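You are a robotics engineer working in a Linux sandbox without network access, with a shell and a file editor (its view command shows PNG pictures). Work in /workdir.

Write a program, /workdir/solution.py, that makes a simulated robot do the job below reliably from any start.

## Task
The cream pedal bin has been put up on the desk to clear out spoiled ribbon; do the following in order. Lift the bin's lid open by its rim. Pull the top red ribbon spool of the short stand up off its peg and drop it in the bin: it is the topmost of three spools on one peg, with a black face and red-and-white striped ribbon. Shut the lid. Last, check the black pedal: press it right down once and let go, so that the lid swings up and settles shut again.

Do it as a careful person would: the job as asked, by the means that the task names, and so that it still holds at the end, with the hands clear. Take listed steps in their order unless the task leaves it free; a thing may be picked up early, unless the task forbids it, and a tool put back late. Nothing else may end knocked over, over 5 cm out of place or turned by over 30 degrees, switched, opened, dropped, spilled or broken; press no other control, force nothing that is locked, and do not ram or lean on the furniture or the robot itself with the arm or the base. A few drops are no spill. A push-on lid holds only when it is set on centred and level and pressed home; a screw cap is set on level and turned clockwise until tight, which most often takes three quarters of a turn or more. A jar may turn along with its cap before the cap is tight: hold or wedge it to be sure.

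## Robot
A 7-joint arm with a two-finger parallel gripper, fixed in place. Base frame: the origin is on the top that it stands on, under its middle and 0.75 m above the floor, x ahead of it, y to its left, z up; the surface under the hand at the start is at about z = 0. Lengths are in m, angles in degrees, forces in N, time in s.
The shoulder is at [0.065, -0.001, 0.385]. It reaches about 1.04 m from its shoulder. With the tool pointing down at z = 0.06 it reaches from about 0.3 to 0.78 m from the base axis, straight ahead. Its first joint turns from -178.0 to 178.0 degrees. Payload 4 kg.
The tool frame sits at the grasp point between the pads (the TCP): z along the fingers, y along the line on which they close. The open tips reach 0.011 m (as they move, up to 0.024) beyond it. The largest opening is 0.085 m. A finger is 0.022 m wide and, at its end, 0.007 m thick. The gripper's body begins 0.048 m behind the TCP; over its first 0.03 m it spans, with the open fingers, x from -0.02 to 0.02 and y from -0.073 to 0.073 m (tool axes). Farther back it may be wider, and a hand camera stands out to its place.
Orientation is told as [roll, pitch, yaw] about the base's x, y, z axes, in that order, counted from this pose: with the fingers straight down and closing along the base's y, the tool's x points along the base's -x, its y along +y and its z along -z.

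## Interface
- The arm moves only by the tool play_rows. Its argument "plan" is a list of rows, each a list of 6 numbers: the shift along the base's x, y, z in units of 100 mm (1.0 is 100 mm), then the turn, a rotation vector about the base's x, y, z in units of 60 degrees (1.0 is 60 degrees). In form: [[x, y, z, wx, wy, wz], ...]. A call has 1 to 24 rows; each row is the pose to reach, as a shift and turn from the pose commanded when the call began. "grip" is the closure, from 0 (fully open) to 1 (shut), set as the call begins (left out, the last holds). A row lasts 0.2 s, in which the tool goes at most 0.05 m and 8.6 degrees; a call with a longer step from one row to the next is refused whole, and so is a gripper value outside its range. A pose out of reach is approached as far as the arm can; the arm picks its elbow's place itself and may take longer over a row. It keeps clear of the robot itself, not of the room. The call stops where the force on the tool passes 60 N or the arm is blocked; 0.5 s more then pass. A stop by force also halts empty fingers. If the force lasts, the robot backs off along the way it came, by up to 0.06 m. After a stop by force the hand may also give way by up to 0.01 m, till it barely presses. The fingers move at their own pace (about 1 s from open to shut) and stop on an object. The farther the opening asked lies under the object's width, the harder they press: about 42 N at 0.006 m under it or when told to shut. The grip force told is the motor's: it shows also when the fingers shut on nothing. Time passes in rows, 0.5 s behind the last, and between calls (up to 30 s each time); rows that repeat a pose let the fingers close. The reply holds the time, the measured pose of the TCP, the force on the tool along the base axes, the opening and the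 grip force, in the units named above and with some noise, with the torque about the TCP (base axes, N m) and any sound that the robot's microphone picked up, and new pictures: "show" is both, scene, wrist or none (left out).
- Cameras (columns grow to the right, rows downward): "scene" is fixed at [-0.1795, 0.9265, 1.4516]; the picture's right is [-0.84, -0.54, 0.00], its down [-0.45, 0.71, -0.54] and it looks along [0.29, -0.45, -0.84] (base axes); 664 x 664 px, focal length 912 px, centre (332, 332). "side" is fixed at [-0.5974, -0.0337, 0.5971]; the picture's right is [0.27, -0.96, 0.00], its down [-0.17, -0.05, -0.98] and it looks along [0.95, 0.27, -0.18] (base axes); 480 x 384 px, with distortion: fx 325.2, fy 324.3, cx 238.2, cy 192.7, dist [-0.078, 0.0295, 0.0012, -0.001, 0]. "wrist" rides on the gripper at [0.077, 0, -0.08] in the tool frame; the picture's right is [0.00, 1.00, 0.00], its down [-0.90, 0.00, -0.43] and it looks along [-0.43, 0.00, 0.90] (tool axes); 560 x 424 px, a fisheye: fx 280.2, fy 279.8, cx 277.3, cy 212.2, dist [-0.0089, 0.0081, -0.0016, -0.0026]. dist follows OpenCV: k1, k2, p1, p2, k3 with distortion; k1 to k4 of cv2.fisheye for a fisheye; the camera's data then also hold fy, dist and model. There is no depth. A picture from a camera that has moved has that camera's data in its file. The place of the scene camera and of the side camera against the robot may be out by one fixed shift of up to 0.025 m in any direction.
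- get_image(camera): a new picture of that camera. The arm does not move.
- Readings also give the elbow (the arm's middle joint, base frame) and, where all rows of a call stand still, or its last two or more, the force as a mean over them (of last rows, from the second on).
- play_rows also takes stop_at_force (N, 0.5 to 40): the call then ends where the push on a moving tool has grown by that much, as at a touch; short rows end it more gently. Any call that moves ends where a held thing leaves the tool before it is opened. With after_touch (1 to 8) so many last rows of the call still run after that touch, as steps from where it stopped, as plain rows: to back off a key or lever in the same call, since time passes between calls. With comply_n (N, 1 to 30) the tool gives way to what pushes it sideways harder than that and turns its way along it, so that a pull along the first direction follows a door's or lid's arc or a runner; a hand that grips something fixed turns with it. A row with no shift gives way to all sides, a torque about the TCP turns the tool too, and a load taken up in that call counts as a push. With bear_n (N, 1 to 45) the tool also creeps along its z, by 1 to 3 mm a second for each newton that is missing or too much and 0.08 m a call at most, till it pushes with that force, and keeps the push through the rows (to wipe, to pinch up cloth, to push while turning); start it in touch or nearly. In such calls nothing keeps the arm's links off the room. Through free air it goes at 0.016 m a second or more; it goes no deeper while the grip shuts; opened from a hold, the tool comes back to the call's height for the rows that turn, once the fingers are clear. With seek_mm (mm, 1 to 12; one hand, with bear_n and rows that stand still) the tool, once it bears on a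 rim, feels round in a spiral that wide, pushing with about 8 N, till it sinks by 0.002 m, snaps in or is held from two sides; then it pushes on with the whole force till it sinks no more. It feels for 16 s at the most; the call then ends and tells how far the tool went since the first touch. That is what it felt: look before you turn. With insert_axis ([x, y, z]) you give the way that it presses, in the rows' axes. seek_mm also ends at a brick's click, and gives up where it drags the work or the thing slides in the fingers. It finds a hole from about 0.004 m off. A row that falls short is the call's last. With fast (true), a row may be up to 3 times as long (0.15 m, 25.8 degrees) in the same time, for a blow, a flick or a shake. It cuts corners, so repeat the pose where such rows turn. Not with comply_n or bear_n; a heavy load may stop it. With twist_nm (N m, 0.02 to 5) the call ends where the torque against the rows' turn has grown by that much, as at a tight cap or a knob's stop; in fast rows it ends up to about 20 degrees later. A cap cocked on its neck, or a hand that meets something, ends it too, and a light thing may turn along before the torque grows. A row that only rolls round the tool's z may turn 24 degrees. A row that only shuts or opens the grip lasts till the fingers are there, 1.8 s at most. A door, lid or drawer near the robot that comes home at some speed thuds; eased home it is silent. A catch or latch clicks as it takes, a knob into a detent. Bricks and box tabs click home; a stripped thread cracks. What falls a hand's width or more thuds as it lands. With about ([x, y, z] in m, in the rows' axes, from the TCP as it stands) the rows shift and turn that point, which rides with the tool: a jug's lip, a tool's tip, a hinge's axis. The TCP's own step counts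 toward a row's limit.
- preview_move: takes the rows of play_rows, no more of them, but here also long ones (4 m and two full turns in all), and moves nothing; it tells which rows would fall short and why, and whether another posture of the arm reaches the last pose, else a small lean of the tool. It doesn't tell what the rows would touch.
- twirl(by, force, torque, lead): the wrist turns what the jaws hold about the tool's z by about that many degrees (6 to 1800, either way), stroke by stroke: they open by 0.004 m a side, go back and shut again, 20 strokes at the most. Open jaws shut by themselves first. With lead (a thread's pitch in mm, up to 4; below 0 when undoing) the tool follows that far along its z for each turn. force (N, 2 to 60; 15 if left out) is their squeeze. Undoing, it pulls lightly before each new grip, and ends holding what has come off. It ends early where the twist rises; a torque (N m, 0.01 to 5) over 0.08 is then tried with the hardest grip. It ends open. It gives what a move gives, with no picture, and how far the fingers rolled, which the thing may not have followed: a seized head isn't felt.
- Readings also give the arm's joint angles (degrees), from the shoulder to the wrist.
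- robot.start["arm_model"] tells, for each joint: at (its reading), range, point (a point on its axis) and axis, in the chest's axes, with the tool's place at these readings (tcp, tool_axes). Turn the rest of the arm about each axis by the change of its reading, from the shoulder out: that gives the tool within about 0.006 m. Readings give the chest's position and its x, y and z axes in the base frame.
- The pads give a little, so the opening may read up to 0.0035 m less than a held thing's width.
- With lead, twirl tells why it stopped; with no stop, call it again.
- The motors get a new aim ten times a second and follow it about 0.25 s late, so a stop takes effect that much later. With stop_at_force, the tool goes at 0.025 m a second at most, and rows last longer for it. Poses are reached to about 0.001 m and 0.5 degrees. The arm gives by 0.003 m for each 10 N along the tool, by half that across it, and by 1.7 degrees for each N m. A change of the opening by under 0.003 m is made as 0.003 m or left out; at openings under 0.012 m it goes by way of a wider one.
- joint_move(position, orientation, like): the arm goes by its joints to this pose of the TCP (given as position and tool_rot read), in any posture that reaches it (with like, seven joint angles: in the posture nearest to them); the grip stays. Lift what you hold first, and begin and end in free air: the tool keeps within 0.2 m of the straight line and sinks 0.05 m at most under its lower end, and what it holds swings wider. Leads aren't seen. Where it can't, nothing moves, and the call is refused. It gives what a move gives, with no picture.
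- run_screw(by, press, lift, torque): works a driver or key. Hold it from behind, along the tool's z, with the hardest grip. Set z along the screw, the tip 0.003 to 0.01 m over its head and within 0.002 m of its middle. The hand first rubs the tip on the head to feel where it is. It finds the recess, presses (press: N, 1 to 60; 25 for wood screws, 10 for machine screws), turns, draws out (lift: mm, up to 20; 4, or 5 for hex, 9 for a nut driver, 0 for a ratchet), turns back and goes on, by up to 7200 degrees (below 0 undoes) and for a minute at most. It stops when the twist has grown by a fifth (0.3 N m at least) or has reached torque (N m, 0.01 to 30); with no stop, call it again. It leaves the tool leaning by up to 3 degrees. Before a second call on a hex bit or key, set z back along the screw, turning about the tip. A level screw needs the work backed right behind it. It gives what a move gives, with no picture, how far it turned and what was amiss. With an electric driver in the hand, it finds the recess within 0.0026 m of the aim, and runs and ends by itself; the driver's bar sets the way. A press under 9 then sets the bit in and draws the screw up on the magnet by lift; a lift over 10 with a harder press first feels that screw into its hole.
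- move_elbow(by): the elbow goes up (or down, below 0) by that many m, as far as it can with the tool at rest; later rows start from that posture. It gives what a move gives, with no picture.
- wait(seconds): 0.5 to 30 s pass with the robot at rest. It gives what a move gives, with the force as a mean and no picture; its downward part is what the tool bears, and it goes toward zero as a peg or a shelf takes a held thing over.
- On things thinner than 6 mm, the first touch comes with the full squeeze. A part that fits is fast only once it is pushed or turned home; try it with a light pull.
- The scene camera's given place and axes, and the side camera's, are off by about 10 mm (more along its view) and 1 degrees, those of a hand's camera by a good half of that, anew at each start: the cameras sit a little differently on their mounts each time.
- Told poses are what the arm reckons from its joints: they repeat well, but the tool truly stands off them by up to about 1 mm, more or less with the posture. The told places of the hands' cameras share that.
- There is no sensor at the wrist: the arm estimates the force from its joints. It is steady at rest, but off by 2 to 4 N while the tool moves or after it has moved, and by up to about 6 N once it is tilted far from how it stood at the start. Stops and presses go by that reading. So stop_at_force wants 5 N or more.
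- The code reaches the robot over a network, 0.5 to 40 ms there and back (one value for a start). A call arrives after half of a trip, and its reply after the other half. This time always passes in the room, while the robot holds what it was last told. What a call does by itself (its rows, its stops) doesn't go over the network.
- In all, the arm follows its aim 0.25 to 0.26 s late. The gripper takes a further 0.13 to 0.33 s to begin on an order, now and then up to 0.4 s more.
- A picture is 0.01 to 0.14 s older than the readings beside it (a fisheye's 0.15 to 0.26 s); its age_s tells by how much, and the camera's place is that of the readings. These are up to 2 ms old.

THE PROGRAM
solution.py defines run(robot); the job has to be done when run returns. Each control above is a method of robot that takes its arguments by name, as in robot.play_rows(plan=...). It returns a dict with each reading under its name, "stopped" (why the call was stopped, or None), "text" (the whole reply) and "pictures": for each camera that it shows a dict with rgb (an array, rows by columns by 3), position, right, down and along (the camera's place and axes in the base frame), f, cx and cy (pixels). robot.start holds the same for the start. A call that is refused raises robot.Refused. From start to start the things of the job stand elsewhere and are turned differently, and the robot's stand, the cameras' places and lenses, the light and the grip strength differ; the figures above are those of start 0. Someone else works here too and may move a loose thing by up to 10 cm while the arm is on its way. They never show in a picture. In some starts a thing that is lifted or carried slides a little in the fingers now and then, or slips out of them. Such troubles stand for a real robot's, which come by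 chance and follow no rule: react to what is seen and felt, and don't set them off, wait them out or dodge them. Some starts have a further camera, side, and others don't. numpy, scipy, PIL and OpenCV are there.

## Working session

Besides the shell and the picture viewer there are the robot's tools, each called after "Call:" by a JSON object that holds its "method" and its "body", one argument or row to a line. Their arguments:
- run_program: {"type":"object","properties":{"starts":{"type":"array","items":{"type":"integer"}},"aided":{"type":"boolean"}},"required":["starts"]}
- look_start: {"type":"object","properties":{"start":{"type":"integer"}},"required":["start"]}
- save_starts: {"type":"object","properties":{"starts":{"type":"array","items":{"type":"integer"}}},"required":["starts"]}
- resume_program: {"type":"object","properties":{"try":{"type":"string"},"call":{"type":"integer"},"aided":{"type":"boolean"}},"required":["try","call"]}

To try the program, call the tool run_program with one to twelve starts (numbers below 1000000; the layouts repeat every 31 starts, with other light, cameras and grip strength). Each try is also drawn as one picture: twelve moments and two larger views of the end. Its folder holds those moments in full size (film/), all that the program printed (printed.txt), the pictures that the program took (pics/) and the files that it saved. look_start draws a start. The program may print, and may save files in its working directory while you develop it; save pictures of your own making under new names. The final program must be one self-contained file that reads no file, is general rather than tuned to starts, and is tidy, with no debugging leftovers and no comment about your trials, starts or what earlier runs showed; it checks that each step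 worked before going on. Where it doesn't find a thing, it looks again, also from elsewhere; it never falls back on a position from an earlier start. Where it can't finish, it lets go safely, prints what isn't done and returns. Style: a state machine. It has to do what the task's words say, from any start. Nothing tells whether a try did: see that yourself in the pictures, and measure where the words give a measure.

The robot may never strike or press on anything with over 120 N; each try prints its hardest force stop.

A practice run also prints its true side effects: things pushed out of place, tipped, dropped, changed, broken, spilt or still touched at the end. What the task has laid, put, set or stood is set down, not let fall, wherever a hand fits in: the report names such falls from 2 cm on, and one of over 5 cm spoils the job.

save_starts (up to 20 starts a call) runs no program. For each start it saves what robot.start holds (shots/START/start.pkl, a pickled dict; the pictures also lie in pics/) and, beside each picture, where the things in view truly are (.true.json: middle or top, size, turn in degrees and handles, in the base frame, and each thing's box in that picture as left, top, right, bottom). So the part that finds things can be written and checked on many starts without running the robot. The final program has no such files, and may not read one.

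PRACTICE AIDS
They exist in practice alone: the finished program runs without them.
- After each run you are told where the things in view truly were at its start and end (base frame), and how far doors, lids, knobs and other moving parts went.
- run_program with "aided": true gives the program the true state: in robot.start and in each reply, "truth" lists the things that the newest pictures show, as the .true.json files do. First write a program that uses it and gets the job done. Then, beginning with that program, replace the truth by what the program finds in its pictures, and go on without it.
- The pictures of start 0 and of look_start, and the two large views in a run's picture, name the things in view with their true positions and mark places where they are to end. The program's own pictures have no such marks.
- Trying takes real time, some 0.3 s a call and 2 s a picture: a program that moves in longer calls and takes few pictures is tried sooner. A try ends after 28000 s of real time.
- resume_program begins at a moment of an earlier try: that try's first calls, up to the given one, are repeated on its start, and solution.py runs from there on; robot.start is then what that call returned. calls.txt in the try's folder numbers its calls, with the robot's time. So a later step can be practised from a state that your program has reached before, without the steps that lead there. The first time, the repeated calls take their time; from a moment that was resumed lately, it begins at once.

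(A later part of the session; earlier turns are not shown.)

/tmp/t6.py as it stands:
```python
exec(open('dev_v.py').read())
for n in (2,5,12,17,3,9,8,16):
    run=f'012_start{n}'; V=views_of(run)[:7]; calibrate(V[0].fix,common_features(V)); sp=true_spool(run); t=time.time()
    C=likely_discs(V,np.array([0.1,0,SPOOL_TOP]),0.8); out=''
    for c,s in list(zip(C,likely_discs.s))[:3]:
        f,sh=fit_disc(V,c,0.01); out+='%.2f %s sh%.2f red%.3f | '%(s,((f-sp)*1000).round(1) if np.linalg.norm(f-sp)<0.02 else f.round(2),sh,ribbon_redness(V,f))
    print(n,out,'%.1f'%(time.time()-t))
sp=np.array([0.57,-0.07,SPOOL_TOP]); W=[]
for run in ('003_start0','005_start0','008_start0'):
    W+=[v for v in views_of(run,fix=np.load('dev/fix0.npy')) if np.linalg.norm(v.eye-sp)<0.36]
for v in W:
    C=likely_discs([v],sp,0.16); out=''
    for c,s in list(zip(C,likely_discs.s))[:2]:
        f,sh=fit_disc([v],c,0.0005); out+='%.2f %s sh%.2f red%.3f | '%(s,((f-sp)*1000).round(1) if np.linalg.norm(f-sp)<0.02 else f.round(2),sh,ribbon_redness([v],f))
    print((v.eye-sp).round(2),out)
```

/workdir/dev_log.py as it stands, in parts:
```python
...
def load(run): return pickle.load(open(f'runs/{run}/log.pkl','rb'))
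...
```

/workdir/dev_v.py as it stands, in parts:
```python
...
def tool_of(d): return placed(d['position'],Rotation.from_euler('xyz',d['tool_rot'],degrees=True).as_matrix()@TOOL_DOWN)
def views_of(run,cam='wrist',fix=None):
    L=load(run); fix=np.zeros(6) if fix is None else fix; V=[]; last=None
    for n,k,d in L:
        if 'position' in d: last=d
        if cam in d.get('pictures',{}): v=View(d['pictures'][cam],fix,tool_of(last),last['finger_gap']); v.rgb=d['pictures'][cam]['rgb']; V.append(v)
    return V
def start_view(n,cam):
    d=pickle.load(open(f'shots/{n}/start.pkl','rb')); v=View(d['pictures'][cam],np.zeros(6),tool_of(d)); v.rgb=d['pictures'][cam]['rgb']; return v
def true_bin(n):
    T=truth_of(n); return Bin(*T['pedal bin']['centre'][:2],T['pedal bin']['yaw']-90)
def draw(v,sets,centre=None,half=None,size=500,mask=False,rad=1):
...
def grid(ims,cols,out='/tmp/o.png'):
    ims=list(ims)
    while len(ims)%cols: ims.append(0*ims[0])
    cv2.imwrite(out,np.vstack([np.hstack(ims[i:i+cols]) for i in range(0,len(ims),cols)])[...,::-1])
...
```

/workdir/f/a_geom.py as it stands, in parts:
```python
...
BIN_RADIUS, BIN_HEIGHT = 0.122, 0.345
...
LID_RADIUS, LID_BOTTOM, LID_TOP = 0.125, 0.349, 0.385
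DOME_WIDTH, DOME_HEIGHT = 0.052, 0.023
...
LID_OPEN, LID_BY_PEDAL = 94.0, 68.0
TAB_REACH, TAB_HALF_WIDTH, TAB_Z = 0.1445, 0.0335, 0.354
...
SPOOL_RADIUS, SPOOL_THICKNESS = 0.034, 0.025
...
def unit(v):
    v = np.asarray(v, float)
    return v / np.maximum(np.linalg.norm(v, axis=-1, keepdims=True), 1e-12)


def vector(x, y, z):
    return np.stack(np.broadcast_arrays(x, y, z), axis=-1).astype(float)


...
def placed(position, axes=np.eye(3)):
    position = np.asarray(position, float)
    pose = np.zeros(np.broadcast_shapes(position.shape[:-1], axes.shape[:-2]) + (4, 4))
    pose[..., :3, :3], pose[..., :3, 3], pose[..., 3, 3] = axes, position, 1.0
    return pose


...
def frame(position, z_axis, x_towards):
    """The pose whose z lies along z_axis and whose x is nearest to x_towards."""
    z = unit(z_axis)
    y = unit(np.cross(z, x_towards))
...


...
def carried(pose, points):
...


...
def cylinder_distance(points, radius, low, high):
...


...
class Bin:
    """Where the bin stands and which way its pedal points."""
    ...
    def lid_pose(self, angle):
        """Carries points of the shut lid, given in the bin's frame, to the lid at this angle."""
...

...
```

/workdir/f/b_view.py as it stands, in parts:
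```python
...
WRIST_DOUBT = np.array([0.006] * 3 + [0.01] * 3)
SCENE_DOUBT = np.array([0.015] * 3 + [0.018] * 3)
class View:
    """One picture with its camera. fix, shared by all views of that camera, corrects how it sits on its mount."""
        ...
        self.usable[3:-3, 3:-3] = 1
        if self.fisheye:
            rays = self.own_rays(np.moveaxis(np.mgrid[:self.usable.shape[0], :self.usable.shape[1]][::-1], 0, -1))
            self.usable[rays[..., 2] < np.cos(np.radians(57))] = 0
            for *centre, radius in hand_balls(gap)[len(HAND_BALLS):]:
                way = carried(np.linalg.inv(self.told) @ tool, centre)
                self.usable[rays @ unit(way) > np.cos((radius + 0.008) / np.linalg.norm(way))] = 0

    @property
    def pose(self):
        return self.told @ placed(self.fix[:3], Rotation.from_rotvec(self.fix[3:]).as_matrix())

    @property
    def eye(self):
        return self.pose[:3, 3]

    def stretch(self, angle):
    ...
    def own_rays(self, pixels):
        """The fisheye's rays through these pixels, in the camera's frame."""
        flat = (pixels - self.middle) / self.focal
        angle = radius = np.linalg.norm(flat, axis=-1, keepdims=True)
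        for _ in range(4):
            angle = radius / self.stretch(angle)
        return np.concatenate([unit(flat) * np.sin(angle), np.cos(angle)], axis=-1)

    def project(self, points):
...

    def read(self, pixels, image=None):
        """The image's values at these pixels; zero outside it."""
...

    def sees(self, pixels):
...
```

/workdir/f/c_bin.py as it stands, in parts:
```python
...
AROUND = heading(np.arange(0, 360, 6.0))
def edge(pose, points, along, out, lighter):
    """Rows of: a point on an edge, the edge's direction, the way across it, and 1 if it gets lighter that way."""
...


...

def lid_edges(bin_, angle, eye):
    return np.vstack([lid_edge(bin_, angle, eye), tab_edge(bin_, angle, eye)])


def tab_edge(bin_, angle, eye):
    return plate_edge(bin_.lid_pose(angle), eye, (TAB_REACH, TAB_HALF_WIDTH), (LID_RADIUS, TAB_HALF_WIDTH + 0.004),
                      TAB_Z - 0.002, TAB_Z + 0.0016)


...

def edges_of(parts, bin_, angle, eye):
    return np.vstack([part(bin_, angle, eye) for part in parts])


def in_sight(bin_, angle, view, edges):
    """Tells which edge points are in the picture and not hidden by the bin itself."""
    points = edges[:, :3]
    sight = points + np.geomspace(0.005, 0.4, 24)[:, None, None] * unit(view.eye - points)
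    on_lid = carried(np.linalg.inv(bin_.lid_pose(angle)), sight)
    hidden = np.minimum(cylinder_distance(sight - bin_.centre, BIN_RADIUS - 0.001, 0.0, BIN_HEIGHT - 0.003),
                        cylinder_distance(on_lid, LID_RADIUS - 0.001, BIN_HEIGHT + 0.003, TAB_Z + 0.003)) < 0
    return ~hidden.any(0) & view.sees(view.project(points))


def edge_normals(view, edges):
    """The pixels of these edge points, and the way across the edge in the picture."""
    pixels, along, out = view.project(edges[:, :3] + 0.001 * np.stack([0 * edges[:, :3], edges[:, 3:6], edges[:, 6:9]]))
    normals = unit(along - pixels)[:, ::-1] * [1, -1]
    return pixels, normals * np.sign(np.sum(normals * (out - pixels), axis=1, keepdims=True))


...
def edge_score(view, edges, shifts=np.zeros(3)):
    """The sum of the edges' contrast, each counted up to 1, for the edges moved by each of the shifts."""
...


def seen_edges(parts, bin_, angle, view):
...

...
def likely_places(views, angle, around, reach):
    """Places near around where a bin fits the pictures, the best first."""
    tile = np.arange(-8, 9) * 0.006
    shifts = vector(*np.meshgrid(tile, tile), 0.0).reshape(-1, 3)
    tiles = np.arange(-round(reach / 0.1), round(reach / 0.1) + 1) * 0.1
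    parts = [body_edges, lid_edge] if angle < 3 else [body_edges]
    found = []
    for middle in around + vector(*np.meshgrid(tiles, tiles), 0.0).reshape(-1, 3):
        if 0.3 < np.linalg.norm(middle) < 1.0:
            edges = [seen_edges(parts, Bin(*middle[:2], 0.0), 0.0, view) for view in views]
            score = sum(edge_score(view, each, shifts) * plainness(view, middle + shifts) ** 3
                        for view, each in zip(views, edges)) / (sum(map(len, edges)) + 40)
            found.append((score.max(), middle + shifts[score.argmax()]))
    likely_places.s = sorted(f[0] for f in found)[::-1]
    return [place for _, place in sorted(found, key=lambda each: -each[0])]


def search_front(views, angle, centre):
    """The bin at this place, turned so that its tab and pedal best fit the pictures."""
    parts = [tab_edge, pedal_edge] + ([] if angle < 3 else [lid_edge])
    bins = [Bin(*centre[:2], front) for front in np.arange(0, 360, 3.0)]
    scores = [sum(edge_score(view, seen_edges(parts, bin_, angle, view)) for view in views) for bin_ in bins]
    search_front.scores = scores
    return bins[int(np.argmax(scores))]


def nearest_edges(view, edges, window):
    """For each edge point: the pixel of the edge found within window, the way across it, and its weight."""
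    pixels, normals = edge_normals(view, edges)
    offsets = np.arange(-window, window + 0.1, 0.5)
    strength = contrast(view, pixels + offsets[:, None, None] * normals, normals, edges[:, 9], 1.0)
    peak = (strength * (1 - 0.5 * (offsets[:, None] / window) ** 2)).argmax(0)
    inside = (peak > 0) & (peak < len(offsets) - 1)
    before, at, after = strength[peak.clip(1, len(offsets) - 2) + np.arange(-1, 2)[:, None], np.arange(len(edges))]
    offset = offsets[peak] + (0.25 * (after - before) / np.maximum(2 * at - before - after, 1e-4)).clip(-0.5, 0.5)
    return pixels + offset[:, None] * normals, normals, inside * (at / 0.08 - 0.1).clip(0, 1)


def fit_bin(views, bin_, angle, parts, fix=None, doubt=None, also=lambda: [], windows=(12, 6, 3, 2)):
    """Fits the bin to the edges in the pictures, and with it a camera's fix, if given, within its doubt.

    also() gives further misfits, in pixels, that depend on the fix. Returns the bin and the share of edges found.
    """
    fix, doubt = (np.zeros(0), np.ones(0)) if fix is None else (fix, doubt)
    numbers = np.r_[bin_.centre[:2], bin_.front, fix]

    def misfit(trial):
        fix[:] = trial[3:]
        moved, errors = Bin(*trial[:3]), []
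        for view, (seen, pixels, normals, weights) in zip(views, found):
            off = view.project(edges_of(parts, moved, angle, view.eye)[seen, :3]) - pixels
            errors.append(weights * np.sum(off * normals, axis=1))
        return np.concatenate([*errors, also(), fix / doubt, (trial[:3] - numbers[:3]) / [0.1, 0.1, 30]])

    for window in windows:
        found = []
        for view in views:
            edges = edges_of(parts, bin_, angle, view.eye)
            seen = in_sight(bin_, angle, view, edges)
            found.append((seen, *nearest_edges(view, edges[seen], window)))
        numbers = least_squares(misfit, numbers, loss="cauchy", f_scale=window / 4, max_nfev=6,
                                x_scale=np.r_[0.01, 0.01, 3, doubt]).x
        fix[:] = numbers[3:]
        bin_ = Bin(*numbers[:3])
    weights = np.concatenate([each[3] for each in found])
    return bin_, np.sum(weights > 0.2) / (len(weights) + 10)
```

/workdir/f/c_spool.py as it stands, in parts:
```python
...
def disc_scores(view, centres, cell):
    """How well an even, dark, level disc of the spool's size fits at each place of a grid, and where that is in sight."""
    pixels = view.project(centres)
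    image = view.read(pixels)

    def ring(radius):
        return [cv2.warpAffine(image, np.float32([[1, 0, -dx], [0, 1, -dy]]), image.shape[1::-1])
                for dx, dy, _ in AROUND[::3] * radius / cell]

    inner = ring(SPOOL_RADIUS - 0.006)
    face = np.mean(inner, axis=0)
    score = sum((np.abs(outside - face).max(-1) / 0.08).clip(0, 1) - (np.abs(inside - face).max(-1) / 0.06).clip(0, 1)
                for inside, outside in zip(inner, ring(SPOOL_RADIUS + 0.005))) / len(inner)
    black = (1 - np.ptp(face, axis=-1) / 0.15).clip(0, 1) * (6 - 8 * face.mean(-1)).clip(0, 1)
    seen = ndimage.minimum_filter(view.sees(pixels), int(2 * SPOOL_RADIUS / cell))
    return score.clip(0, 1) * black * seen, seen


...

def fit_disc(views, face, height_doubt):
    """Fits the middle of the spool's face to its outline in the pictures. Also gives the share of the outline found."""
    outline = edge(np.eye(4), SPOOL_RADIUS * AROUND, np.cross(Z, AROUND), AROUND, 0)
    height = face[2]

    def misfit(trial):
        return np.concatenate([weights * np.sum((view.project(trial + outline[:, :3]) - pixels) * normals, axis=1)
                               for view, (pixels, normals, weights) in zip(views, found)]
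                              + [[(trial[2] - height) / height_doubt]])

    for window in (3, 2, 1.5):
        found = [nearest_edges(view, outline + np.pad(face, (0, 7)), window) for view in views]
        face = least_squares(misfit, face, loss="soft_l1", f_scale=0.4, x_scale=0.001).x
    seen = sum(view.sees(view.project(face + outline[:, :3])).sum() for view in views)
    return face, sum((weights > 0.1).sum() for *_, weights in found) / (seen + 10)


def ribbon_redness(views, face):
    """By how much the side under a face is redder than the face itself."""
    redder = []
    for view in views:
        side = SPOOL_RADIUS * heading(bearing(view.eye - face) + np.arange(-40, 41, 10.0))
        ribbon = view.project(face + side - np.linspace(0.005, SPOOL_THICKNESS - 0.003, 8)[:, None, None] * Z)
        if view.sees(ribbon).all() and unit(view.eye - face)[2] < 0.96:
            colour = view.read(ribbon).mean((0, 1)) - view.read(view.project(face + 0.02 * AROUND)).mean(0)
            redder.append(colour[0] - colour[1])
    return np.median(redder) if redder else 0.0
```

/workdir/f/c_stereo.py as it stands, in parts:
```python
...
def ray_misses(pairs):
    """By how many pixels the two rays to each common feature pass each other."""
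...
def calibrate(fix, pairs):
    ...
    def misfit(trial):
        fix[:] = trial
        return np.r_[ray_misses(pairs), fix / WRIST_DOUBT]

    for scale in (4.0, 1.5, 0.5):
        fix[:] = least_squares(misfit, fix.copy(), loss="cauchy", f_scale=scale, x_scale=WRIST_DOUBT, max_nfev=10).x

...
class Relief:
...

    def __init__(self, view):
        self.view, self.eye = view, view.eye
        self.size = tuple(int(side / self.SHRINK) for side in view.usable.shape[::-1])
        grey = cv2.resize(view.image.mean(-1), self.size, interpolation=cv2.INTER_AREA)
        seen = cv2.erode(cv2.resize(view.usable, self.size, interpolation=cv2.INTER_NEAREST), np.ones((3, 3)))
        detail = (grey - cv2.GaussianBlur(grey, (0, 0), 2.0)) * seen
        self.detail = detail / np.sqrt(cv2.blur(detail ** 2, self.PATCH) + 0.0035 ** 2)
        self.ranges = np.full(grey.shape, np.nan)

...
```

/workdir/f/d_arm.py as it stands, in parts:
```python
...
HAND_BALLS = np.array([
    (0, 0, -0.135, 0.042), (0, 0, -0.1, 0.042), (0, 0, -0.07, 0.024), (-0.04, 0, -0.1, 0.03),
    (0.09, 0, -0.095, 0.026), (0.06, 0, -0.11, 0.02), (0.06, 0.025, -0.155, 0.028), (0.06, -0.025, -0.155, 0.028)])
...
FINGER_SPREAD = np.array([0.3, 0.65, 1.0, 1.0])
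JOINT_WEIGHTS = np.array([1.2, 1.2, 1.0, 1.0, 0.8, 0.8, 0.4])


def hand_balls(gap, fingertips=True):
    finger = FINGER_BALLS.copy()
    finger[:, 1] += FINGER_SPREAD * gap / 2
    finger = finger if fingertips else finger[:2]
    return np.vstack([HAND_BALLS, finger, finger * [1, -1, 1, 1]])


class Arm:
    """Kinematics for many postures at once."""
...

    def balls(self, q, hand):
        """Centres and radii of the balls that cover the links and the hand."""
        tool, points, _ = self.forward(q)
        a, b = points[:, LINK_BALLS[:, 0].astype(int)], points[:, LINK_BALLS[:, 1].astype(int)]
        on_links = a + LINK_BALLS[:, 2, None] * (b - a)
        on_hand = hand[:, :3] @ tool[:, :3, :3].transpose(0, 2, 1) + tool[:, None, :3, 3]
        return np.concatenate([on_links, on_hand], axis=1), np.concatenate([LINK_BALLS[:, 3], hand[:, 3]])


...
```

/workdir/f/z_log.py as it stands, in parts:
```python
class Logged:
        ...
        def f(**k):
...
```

```bash
cd /workdir && export OMP_NUM_THREADS=1; python3 - <<'E'
s=open('f/b_view.py').read()
a=s.index('    def __init__'); b=s.index('    @property')
s=s[:a]+'''    def __init__(self, picture, fix, in_the_way):
        """in_the_way: rows of centre and radius for the parts of the robot that may hide things."""
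        self.fix = fix
        axes = np.column_stack([picture["right"], picture["down"], picture["along"]])
        self.told = placed(picture["position"], Rotation.from_matrix(axes).as_matrix())
        self.focal = np.array([picture["f"], picture.get("fy", picture["f"])])
        self.middle = np.array([picture["cx"], picture["cy"]])
        self.fisheye = picture.get("model") == "fisheye"
        self.lens = np.array([1.0, *picture.get("dist", [])])
        # The square root evens out the contrast between lit and shaded parts.
        self.image = cv2.GaussianBlur(np.sqrt(picture["rgb"].astype(np.float32) / 255), (0, 0), 0.7)
        self.soft = cv2.GaussianBlur(self.image, (0, 0), 1.5)
        slope = np.linalg.norm(np.gradient(self.soft, axis=(0, 1)), axis=(0, -1))
        pale = self.soft.min(-1) / max(np.percentile(self.soft.min(-1), 90), 0.01)
        self.plain = ((1.2 - slope / 0.03).clip(0, 1) * (4 * pale - 2.2).clip(0, 1)).astype(np.float32)
        rays = self.own_rays(np.moveaxis(np.mgrid[:slope.shape[0], :slope.shape[1]][::-1], 0, -1))
        usable = ndimage.binary_erosion(rays[..., 2] > np.cos(np.radians(57)), iterations=3)
        for way, radius in zip(carried(np.linalg.inv(self.pose), in_the_way[:, :3]), in_the_way[:, 3]):
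            usable &= rays @ unit(way) < np.cos((radius + 0.008) / np.linalg.norm(way))
        self.usable = usable.astype(np.float32)

'''+s[b:]
s=s.replace('''"""The fisheye's rays through these pixels, in the camera's frame."""
        flat = (pixels - self.middle) / self.focal
''','''"""The rays through these pixels, in the camera's frame."""
        flat = (pixels - self.middle) / self.focal
        if not self.fisheye:
            return unit(vector(flat[..., 0], flat[..., 1], 1.0))
''')
s+='''

def tamed(misfits, scale):
    """Lessens the pull of misfits far beyond scale."""
    return scale * np.arcsinh(misfits / scale)
'''
open('f/b_view.py','w').write(s)

s=open('f/c_bin.py').read()
s=s.replace("def nearest_edges(view, edges, window):","def nearest_edges(view, edges, window, image=None):").replace("edges[:, 9], 1.0)\n    peak","edges[:, 9], 1.0, image)\n    peak")
s=s.replace("    search_front.scores = scores\n","").replace("    likely_places.s = sorted(f[0] for f in found)[::-1]\n","")
s=s.replace("def search_front(","def likely_front(")
s=s.replace('''def nearest_edges(''','''def likely_lid_angle(views, bin_):
    """The angle at which the lid and its tab best fit the pictures."""
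    angles = np.arange(0, LID_OPEN + 4, 1.0)
    scores = [sum(edge_score(view, seen_edges([lid_edge, tab_edge], bin_, angle, view)) for view in views)
              for angle in angles]
    likely_lid_angle.s = np.array(scores)
    return angles[np.argmax(scores)]


def nearest_edges(''')
a=s.index('def lid_edges'); b=s.index('def tab_edge'); s=s[:a]+s[b:]
s=s.replace('''def edges_of(''','''ROUND_PARTS = [body_edges, lid_edge]
ALL_PARTS = ROUND_PARTS + [tab_edge, pedal_edge]


def edges_of(''')
a=s.index('def fit_bin')
s=s[:a]+'''def share_found(views, bin_, angle, parts=ALL_PARTS, window=2):
    """The share of the edges in sight that the pictures show where they should be."""
    weights = np.concatenate([nearest_edges(view, seen_edges(parts, bin_, angle, view), window)[2] for view in views])
    return np.sum(weights > 0.2) / (len(weights) + 10)


def fit_bin(views, bin_, angle, parts=ALL_PARTS, windows=(12, 6, 3, 2), play=0.05, fix_doubt=(), pairs=()):
    """Fits the bin, moved by about play at most, to the edges in the pictures.

    With fix_doubt the fix of the views' camera is fitted too, also to the common features of pairs of its views.
    """
    fix = views[0].fix[:len(fix_doubt)]
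    doubt = np.r_[play, play, 400 * play, fix_doubt]
    expected = np.r_[bin_.centre[:2], bin_.front, 0 * fix]

    def misfit(trial):
        fix[:] = trial[3:]
        moved, errors = Bin(*trial[:3]), [ray_misses(pairs)]
        for view, (seen, pixels, normals, weights) in zip(views, found):
            off = view.project(edges_of(parts, moved, angle, view.eye)[seen, :3]) - pixels
            errors.append(weights * np.sum(off * normals, axis=1))
        return np.r_[tamed(np.concatenate(errors), window / 6), (trial - expected) / doubt]

    for window in windows:
        found = []
        for view in views:
            edges = edges_of(parts, bin_, angle, view.eye)
            seen = in_sight(bin_, angle, view, edges)
            found.append((seen, *nearest_edges(view, edges[seen], window)))
        numbers = least_squares(misfit, np.r_[bin_.centre[:2], bin_.front, fix], max_nfev=8, x_scale=doubt).x
        bin_, fix[:] = Bin(*numbers[:3]), numbers[3:]
    return bin_
'''
open('f/c_bin.py','w').write(s)

s=open('f/c_stereo.py').read()
s=s.replace('''        return np.r_[ray_misses(pairs), fix / WRIST_DOUBT]

    for scale in (4.0, 1.5, 0.5):
        fix[:] = least_squares(misfit, fix.copy(), loss="cauchy", f_scale=scale, x_scale=WRIST_DOUBT, max_nfev=10).x''','''        return np.r_[tamed(ray_misses(pairs), scale), fix / WRIST_DOUBT]

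    for scale in (2.0, 0.8, 0.3):
        fix[:] = least_squares(misfit, fix.copy(), x_scale=WRIST_DOUBT, max_nfev=15).x''')
open('f/c_stereo.py','w').write(s)

s=open('f/c_spool.py').read()
a=s.index('def fit_disc'); b=s.index('def ribbon_redness')
s=s[:a]+'''def fit_disc(views, face, height_doubt):
    """Fits the middle of the spool's face to its outline in the pictures. Also gives the share of the outline found."""
    outline = edge(np.eye(4), SPOOL_RADIUS * AROUND, np.cross(Z, AROUND), AROUND, 1)
    height = face[2]
    colours = [np.median(view.read(view.project(face + 0.022 * AROUND)), axis=0) for view in views]
    unlike = [np.abs(view.image - colour).max(-1, keepdims=True).clip(0, 0.1).repeat(3, -1)
              for view, colour in zip(views, colours)]

    def misfit(trial):
        errors = [weights * np.sum((view.project(trial + outline[:, :3]) - pixels) * normals, axis=1)
                  for view, (pixels, normals, weights) in zip(views, found)]
        return np.r_[tamed(np.concatenate(errors), 0.4), (trial[2] - height) / height_doubt]

    for window in (5, 3, 2):
        found = [nearest_edges(view, outline + np.pad(face, (0, 7)), window, image) for view, image in zip(views, unlike)]
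        face = least_squares(misfit, face, x_scale=0.001).x
    seen = sum(view.sees(view.project(face + outline[:, :3])).sum() for view in views)
    return face, sum((weights > 0.1).sum() for *_, weights in found) / (seen + 10)


'''+s[b:]
open('f/c_spool.py','w').write(s)

s=open('f/d_arm.py').read()
s=s.replace('''def hand_balls(gap, fingertips=True):''','''def hand_balls(gap, fingertips=True, laden=False):''').replace("return np.vstack([HAND_BALLS, finger, finger * [1, -1, 1, 1]])","return np.vstack([HAND_BALLS, finger, finger * [1, -1, 1, 1]] + laden * [SPOOL_BALL])").replace("JOINT_WEIGHTS = np","SPOOL_BALL = np.array([0, 0, 0.008, SPOOL_RADIUS + 0.003])\nJOINT_WEIGHTS = np")
s=s.replace('''    def balls(self, q, hand):''','''    def in_the_way(self, camera, q, tool, hand):
        """Rows of centre and radius for the balls that may hide things from this camera."""
        if camera == "wrist":
            fingers = hand[len(HAND_BALLS):]
            return np.column_stack([carried(tool, fingers[:, :3]), fingers[:, 3]])
        centres, radii = self.balls(q[None], hand)
        return np.column_stack([centres[0], radii])

    def balls(self, q, hand):''')
open('f/d_arm.py','w').write(s)

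s=open('dev_v.py').read()
s=s.replace("v=View(d['pictures'][cam],fix,tool_of(last),last['finger_gap']);","v=View(d['pictures'][cam],fix,ARM.in_the_way(cam,np.radians(last['joint angles']),tool_of(last),hand_balls(last['finger_gap']))); v.reading=last;")
s=s.replace("V=[]; last=None","V=[]; last=None; ARM=Arm(L[0][2] if 'arm_model' in L[0][2] else pickle.load(open('shots/0/start.pkl','rb')))")
s=s.replace("v=View(d['pictures'][cam],np.zeros(6),tool_of(d));","v=View(d['pictures'][cam],np.zeros(6),Arm(d).in_the_way(cam,np.radians(d['joint angles']),tool_of(d),hand_balls(0.085)));")
open('dev_v.py','w').write(s)
E
python3 /tmp/t6.py | cut -c1-110
cat > /tmp/t7.py <<'E'
exec(open('dev_v.py').read())
B=true_bin(0); v=start_view(0,'scene'); fit_bin([v],B,0,windows=(24,12,6,3,2),play=1e-4,fix_doubt=SCENE_DOUBT); print(v.fix.round(3),share_found([v],B,0)); sfix=v.fix
ims=[]
for run in ('008_start0','011_start0'):
  for cam,fix in (('scene',sfix),('wrist',np.load('dev/fix0.npy'))):
    for i,v in enumerate(views_of(run,cam,fix)):
        if len(seen_edges(ALL_PARTS,B,0,v))+len(seen_edges(ALL_PARTS,B,94,v))<30 or np.linalg.norm(v.eye-B.centre)>0.6 and cam=='wrist': continue
        a=likely_lid_angle([v],B); s=likely_lid_angle.s; far=np.abs(np.arange(len(s))-a)>8
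        tr=[t for t in v.reading.get('truth',[]) if 'lid' in t['name']]
        print(run,cam,i,'angle',a,'%.0f/%.0f'%(s.max(),s[far].max()),'share %.2f lid %.2f'%(share_found([v],B,a),share_found([v],B,a,[lid_edge,tab_edge])))
        ims.append(draw(v,[seen_edges(ALL_PARTS,B,a,v)[:,:3]],B.centre+0.35*Z,0.33,300,mask=True,rad=0.8))
grid(ims[:25],5)
E
python3 /tmp/t7.py
```

```text
2 0.33 [ 1.8  0.2 -7.5] sh0.97 red0.072 | 0.18 [ 0.85 -0.63  0.09] sh0.33 red-0.001 | 0.12 [-0.14 -0.59  0.09]
5 0.47 [-1.9 -0.1 -3.4] sh0.91 red0.055 | 0.15 [0.88 0.55 0.08] sh0.45 red-0.004 | 0.15 [0.87 0.51 0.08] sh0.3
12 0.26 [  1.1  -0.3 -10.4] sh0.94 red0.061 | 0.17 [ 0.1  -0.77  0.09] sh0.30 red0.003 | 0.14 [-0.3  -0.58  0.
17 0.44 [ 0.4  0.3 -2.3] sh0.96 red0.078 | 0.16 [ 0.85 -0.74  0.08] sh0.31 red0.001 | 0.15 [ 0.87 -0.71  0.08]
3 0.39 [ 1.8  1.  -3.9] sh0.96 red0.068 | 0.19 [ 0.08 -0.1   0.09] sh0.35 red0.006 | 0.18 [ 0.87 -0.55  0.09] 
9 0.36 [-0.8  0.5 -6.5] sh0.93 red0.059 | 0.18 [ 0.09 -0.1   0.1 ] sh0.49 red0.012 | 0.12 [0.2  0.11 0.08] sh0
8 0.43 [ 4.2  1.  -9.7] sh0.96 red0.067 | 0.16 [ 0.91 -0.8   0.08] sh0.21 red-0.000 | 0.15 [ 0.86 -0.64  0.09]
16 0.32 [  2.4   0.  -10.8] sh0.95 red0.073 | 0.13 [-0.19 -0.64  0.09] sh0.40 red0.041 | 0.13 [ 0.86 -0.54  0.
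[-0.15 -0.11  0.27] 0.25 [ 2.2 -0.3 -0.2] sh0.86 red0.090 | 0.08 [ 0.59 -0.15  0.08] sh0.41 red-0.021 | 
[-0.16 -0.15  0.2 ] 0.20 [ 1.2 -0.9 -0.2] sh0.81 red0.116 | 0.07 [ 0.46 -0.2   0.08] sh0.16 red-0.003 | 
[-0.14 -0.18  0.2 ] 0.23 [ 0.9 -0.7 -0. ] sh0.77 red0.117 | 0.06 [ 0.52 -0.21  0.08] sh0.13 red0.000 | 
[-0.16 -0.19  0.12] 0.05 [ 0.45 -0.07  0.08] sh0.36 red0.036 | 0.04 [ 0.47 -0.21  0.08] sh0.04 red-0.005 | 
[-0.18 -0.17  0.12] 0.24 [ 1.2  0.4 -0.4] sh0.83 red0.123 | 0.04 [ 0.6  -0.21  0.08] sh0.29 red0.007 | 
[-0.16 -0.15  0.28] 0.25 [ 1.6 -0.5 -0.1] sh0.83 red0.095 | 0.08 [ 0.44 -0.18  0.08] sh0.11 red0.000 | 
[-0.13 -0.12  0.14] 0.20 [0.8 2.4 0.1] sh0.80 red0.117 | 0.09 [0.65 0.04 0.08] sh0.31 red0.002 | 
[-0.09 -0.08  0.09] 0.22 [ 0.9 -0.   0.3] sh0.77 red0.119 | 0.08 [0.65 0.05 0.08] sh0.37 red-0.013 | 
[-0.09 -0.08  0.01] 
[-0.09 -0.08  0.01] 
[-0.09 -0.08  0.09] 0.07 [0.58 0.   0.08] sh0.29 red0.041 | 0.05 [0.55 0.   0.08] sh0.26 red0.039 | 
[-0.005  0.012  0.001  0.003  0.006  0.   ] 0.9198113207547169
008_start0 scene 0 angle 1.0 60/30 share 0.92 lid 0.87
008_start0 scene 1 angle 0.0 45/22 share 0.91 lid 0.84
008_start0 scene 2 angle 9.0 50/17 share 0.93 lid 0.84
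008_start0 scene 3 angle 44.0 40/22 share 0.85 lid 0.67
008_start0 scene 4 angle 9.0 30/29 share 0.72 lid 0.33
008_start0 scene 5 angle 9.0 33/26 share 0.75 lid 0.40
008_start0 scene 6 angle 10.0 33/30 share 0.74 lid 0.39
008_start0 scene 7 angle 94.0 46/33 share 0.91 lid 0.79
008_start0 wrist 1 angle 0.0 10/8 share 0.52 lid 0.40
008_start0 wrist 2 angle 0.0 11/5 share 0.65 lid 0.50
011_start0 scene 0 angle 94.0 41/31 share 0.92 lid 0.82
011_start0 scene 1 angle 10.0 31/27 share 0.72 lid 0.33
011_start0 scene 2 angle 43.0 38/21 share 0.82 lid 0.59
011_start0 scene 3 angle 9.0 52/16 share 0.92 lid 0.83
011_start0 scene 4 angle 1.0 49/21 share 0.90 lid 0.80
011_start0 scene 5 angle 1.0 59/28 share 0.92 lid 0.86
011_start0 scene 6 angle 1.0 42/20 share 0.90 lid 0.82
011_start0 scene 7 angle 1.0 42/18 share 0.90 lid 0.81
011_start0 scene 8 angle 16.0 62/35 share 0.89 lid 0.80
011_start0 scene 9 angle 24.0 66/28 share 0.90 lid 0.84
011_start0 scene 10 angle 32.0 58/23 share 0.78 lid 0.63
011_start0 scene 11 angle 38.0 56/21 share 0.80 lid 0.66
011_start0 scene 12 angle 44.0 55/21 share 0.86 lid 0.79
011_start0 scene 13 angle 54.0 53/19 share 0.86 lid 0.79
011_start0 scene 14 angle 62.0 53/22 share 0.87 lid 0.80
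011_start0 scene 15 angle 68.0 51/24 share 0.86 lid 0.80
011_start0 scene 16 angle 68.0 51/24 share 0.87 lid 0.82
011_start0 scene 17 angle 68.0 50/23 share 0.86 lid 0.82
011_start0 scene 18 angle 68.0 50/23 share 0.84 lid 0.78
011_start0 scene 19 angle 43.0 54/21 share 0.87 lid 0.79
011_start0 scene 20 angle 1.0 42/18 share 0.87 lid 0.74
011_start0 scene 21 angle 1.0 42/18 share 0.86 lid 0.72
011_start0 scene 22 angle 1.0 42/18 share 0.87 lid 0.72
011_start0 scene 23 angle 1.0 42/18 share 0.87 lid 0.74
011_start0 scene 24 angle 1.0 42/18 share 0.87 lid 0.72
011_start0 scene 25 angle 1.0 60/27 share 0.89 lid 0.79
011_start0 wrist 0 angle 10.0 21/20 share 0.43 lid 0.39
011_start0 wrist 1 angle 13.0 4/3 share 0.23 lid 0.22
011_start0 wrist 2 angle 0.0 24/17 share 0.36 lid 0.31
011_start0 wrist 5 angle 0.0 0/0 share 0.58 lid 0.00
011_start0 wrist 6 angle 0.0 0/0 share 0.29 lid 0.00
```

View /tmp/o.png

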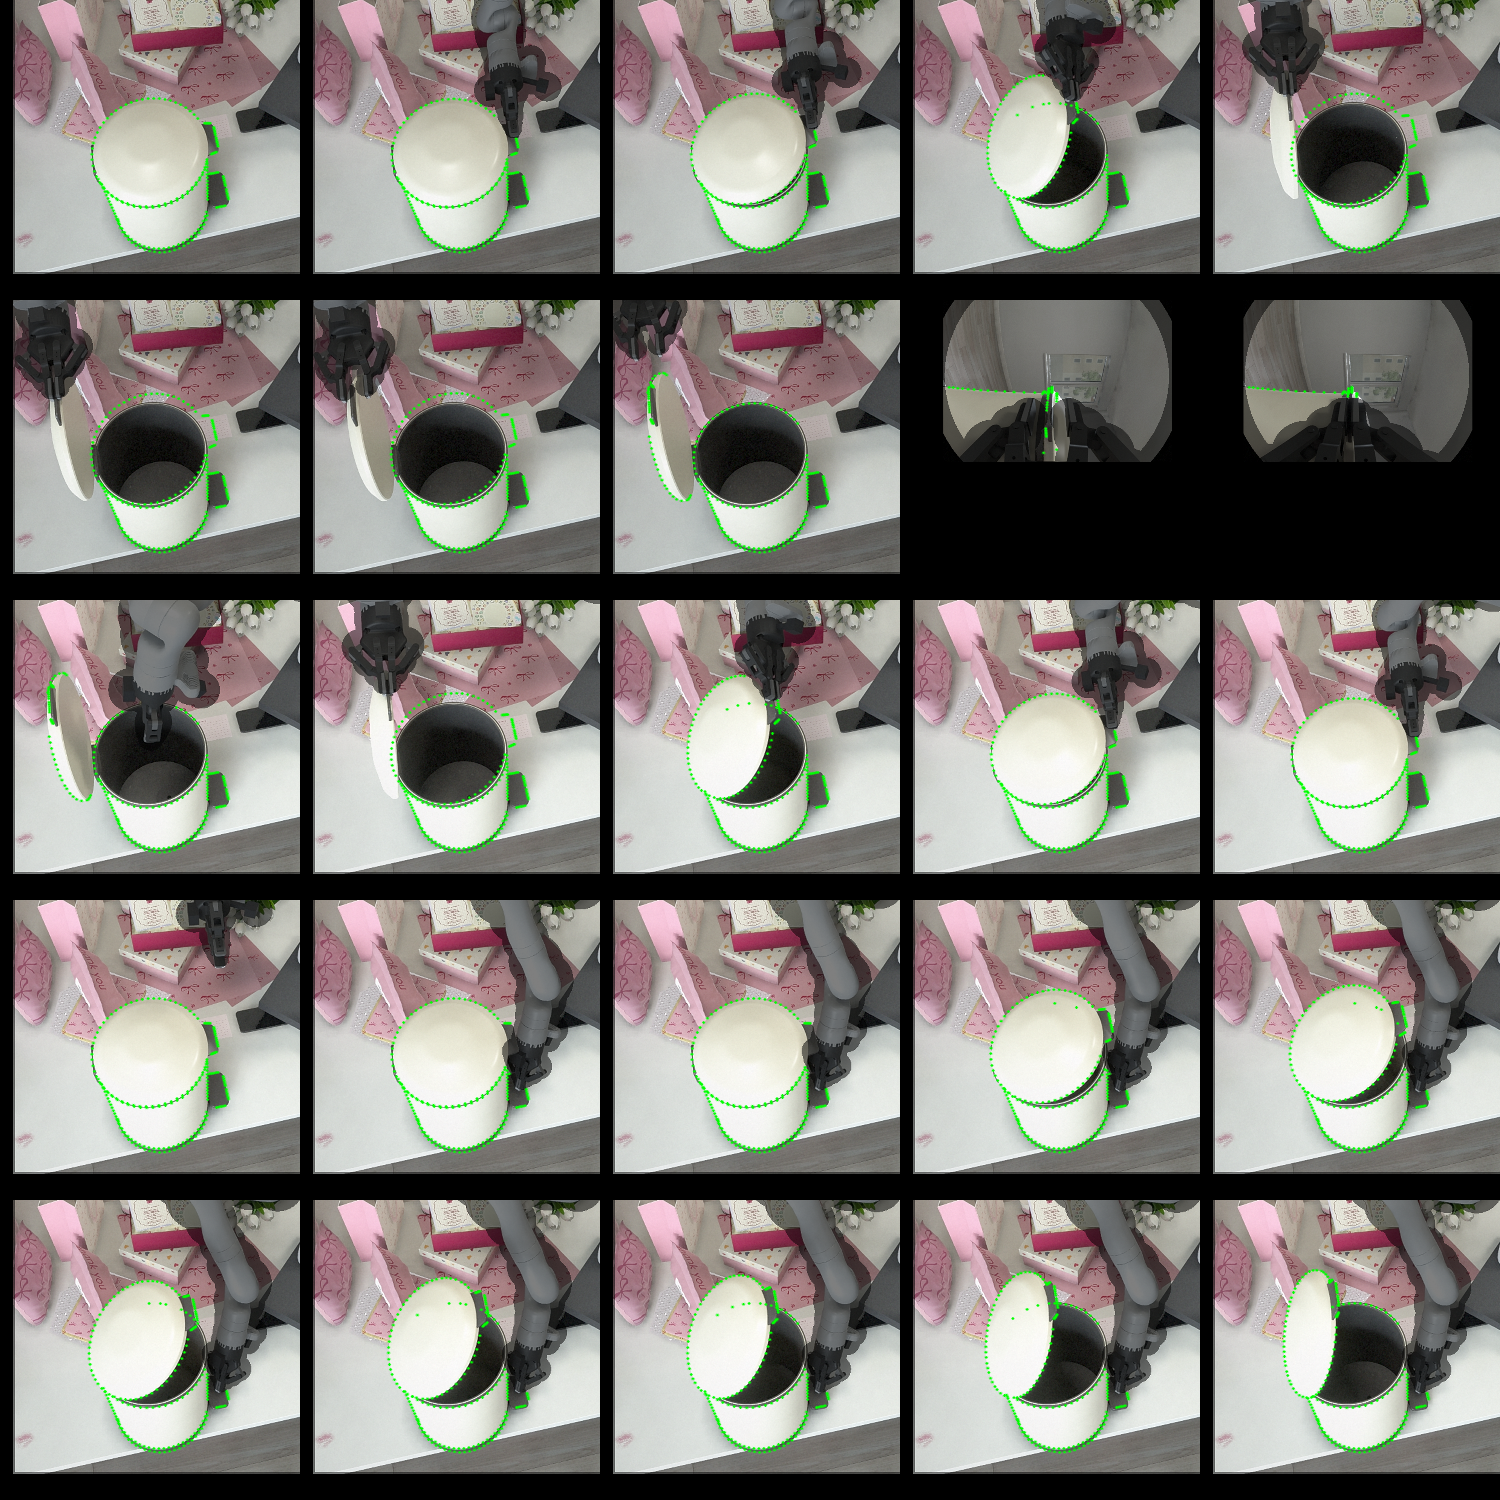

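```bash
cd /workdir && export OMP_NUM_THREADS=1; python3 - <<'E'
s=open('f/b_view.py').read()
s=s.replace('''        pale = self.soft.min(-1) / max(np.percentile(self.soft.min(-1), 90), 0.01)
        self.plain = ((1.2 - slope / 0.03).clip(0, 1) * (4 * pale - 2.2).clip(0, 1)).astype(np.float32)
''','''        self.paleness = self.soft.min(-1) / max(float(np.percentile(self.soft.min(-1), 90)), 0.01)
        self.plain = ((1.2 - slope / 0.03).clip(0, 1) * (4 * self.paleness - 2.2).clip(0, 1)).astype(np.float32)
''')
open('f/b_view.py','w').write(s)
s=open('f/c_bin.py').read()
a=s.index('def in_sight'); b=s.index('def edge_normals')
s=s[:a]+'''def behind_lid(bin_, angle, eye, points):
    to_lid = np.linalg.inv(bin_.lid_pose(angle))
    points, eye = carried(to_lid, points), carried(to_lid, eye)
    hidden = False
    for z, radius in ((TAB_Z - 0.002, LID_RADIUS - 0.002), (TAB_Z + 0.8 * DOME_HEIGHT, LID_RADIUS - 0.5 * DOME_WIDTH)):
        share = (z - points[:, 2:]) / (eye[2] - points[:, 2:])
        crossing = points + share * (eye - points)
        hidden |= (0 < share[:, 0]) & (share[:, 0] < 1) & (np.hypot(*crossing[:, :2].T) < radius)
    return hidden


def in_sight(bin_, angle, view, edges):
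    """Tells which edge points are in the picture and not hidden by the bin itself."""
    points = edges[:, :3]
    sight = points + np.geomspace(0.005, 0.4, 24)[:, None, None] * unit(view.eye - points)
    behind_body = (cylinder_distance(sight - bin_.centre, BIN_RADIUS - 0.001, 0.0, BIN_HEIGHT - 0.003) < 0).any(0)
    return ~behind_body & ~behind_lid(bin_, angle, view.eye, points) & view.sees(view.project(points))


'''+s[b:]
a=s.index('def likely_lid_angle'); b=s.index('def nearest_edges')
s=s[:a]+'''def likely_lid_angle(views, bin_):
    """The angle at which the lid, its tab and the dark mouth under it best fit the pictures."""
    angles = np.arange(0, LID_OPEN + 4, 1.0)
    mouth = bin_.centre + BIN_HEIGHT * Z + np.vstack([radius * AROUND[::3] for radius in (0.035, 0.07, 0.1)])
    scores = np.zeros(len(angles))
    for view in views:
        pixels = view.project(mouth)
        dark = (4.5 - 7 * view.read(pixels, view.paleness)).clip(-1, 1) * view.sees(pixels)
        scores += [edge_score(view, seen_edges([lid_edge, tab_edge], bin_, angle, view))
                   + 0.5 * dark[~behind_lid(bin_, angle, view.eye, mouth)].sum() for angle in angles]
    likely_lid_angle.s = np.array(scores)
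    return angles[np.argmax(scores)]


'''+s[b:]
open('f/c_bin.py','w').write(s)
s=open('f/c_spool.py').read()
s=s.replace('''        errors = [weights * np.sum((view.project(trial + outline[:, :3]) - pixels) * normals, axis=1)
                  for view, (pixels, normals, weights) in zip(views, found)]
        return np.r_[tamed(np.concatenate(errors), 0.4), (trial[2] - height) / height_doubt]
''','''        centre, blur = trial[:3], trial[3]
        errors = [weights * (np.sum((view.project(centre + outline[:, :3]) - pixels) * normals, axis=1) - blur)
                  for view, (pixels, normals, weights) in zip(views, found)]
        return np.r_[tamed(np.concatenate(errors), 0.4), (centre[2] - height) / height_doubt, blur]
''').replace("face = least_squares(misfit, face, x_scale=0.001).x","face = least_squares(misfit, [*face, 0.0], x_scale=[0.001, 0.001, 0.001, 0.5]).x[:3]")
s=s.replace("seen = ndimage.minimum_filter(view.sees(pixels), int(2 * SPOOL_RADIUS / cell))","seen = ndimage.minimum_filter(view.sees(pixels), int(SPOOL_RADIUS / cell))")
open('f/c_spool.py','w').write(s)
E
python3 /tmp/t6.py | cut -c1-70;  python3 /tmp/t7.py | cut -d' ' -f2-6 | paste - - - 
```

```text
2 0.33 [ 0.3 -0.1 -2.8] sh0.97 red0.071 | 0.18 [ 0.88 -0.65  0.08] sh0
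5 0.50 [-1.4  0.3 -1. ] sh0.91 red0.054 | 0.15 [0.87 0.54 0.08] sh0.48
12 0.26 [ 1.  -0.1 -5.6] sh0.98 red0.057 | 0.17 [ 0.1  -0.77  0.09] sh
17 0.44 [-0.3  0.5  0.7] sh0.96 red0.077 | 0.19 [-0.01  0.1   0.08] sh
3 0.39 [-0.2  0.4 -0.2] sh0.97 red0.068 | 0.19 [ 0.08 -0.1   0.09] sh0
9 0.36 [-0.3  1.5 -2.8] sh0.95 red0.058 | 0.18 [ 0.09 -0.1   0.1 ] sh0
8 0.43 [ 1.2  0.3 -2.9] sh0.96 red0.066 | 0.20 [ 0.86 -0.74  0.08] sh0
16 0.32 [ 0.7  0.6 -4.7] sh0.96 red0.070 | 0.13 [0.08 0.16 0.09] sh0.2
[-0.15 -0.11  0.27] 0.25 [ 1.7 -0.8 -0. ] sh0.86 red0.092 | 0.08 [ 0.5
[-0.16 -0.15  0.2 ] 0.20 [ 1.1 -1.1 -0. ] sh0.81 red0.116 | 0.08 [ 0.4
[-0.14 -0.18  0.2 ] 0.23 [ 1.  -0.8 -0. ] sh0.77 red0.117 | 0.07 [0.68
[-0.16 -0.19  0.12] 0.24 [ 0.5 -0.4 -0. ] sh0.83 red0.119 | 0.05 [ 0.4
[-0.18 -0.17  0.12] 0.24 [ 0.6 -0.5 -0. ] sh0.83 red0.124 | 0.07 [ 0.5
[-0.16 -0.15  0.28] 0.25 [ 1.6 -1.1 -0. ] sh0.83 red0.096 | 0.08 [ 0.4
[-0.13 -0.12  0.14] 0.20 [0.9 2.5 0. ] sh0.80 red0.117 | 0.09 [0.64 0.
[-0.09 -0.08  0.09] 0.22 [1.1 0.3 0. ] sh0.77 red0.120 | 0.18 [ 0.7  -
[-0.09 -0.08  0.01] 0.07 [6.4 8.8 0.1] sh0.67 red0.000 | 0.06 [0.65 0.
[-0.09 -0.08  0.01] 
[-0.09 -0.08  0.09] 0.16 [ 0.7  -0.19  0.08] sh0.40 red0.010 | 0.07 [0
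 0.013  0. 	scene 0 angle 1.0 60/30	scene 1 angle 0.0 45/22
scene 2 angle 9.0 50/16	scene 3 angle 44.0 50/22	scene 4 angle 80.0 59/40
scene 5 angle 92.0 71/51	scene 6 angle 93.0 72/49	scene 7 angle 94.0 89/60
wrist 1 angle 2.0 21/17	wrist 2 angle 0.0 11/5	scene 0 angle 94.0 83/53
scene 1 angle 80.0 57/41	scene 2 angle 43.0 48/21	scene 3 angle 9.0 52/15
scene 4 angle 1.0 49/21	scene 5 angle 1.0 59/28	scene 6 angle 1.0 42/20
scene 7 angle 1.0 42/18	scene 8 angle 16.0 61/35	scene 9 angle 24.0 68/27
scene 10 angle 32.0 63/25	scene 11 angle 39.0 63/26	scene 12 angle 44.0 64/25
scene 13 angle 54.0 69/26	scene 14 angle 62.0 77/35	scene 15 angle 68.0 75/38
scene 16 angle 68.0 75/38	scene 17 angle 68.0 75/38	scene 18 angle 68.0 75/38
scene 19 angle 42.0 61/25	scene 20 angle 1.0 42/18	scene 21 angle 1.0 42/18
scene 22 angle 1.0 42/18	scene 23 angle 1.0 42/18	scene 24 angle 1.0 42/18
scene 25 angle 1.0 60/27	wrist 0 angle 40.0 31/28	wrist 1 angle 96.0 19/19
wrist 2 angle 42.0 36/33	wrist 5 angle 0.0 0/0	wrist 6 angle 0.0 0/0
```

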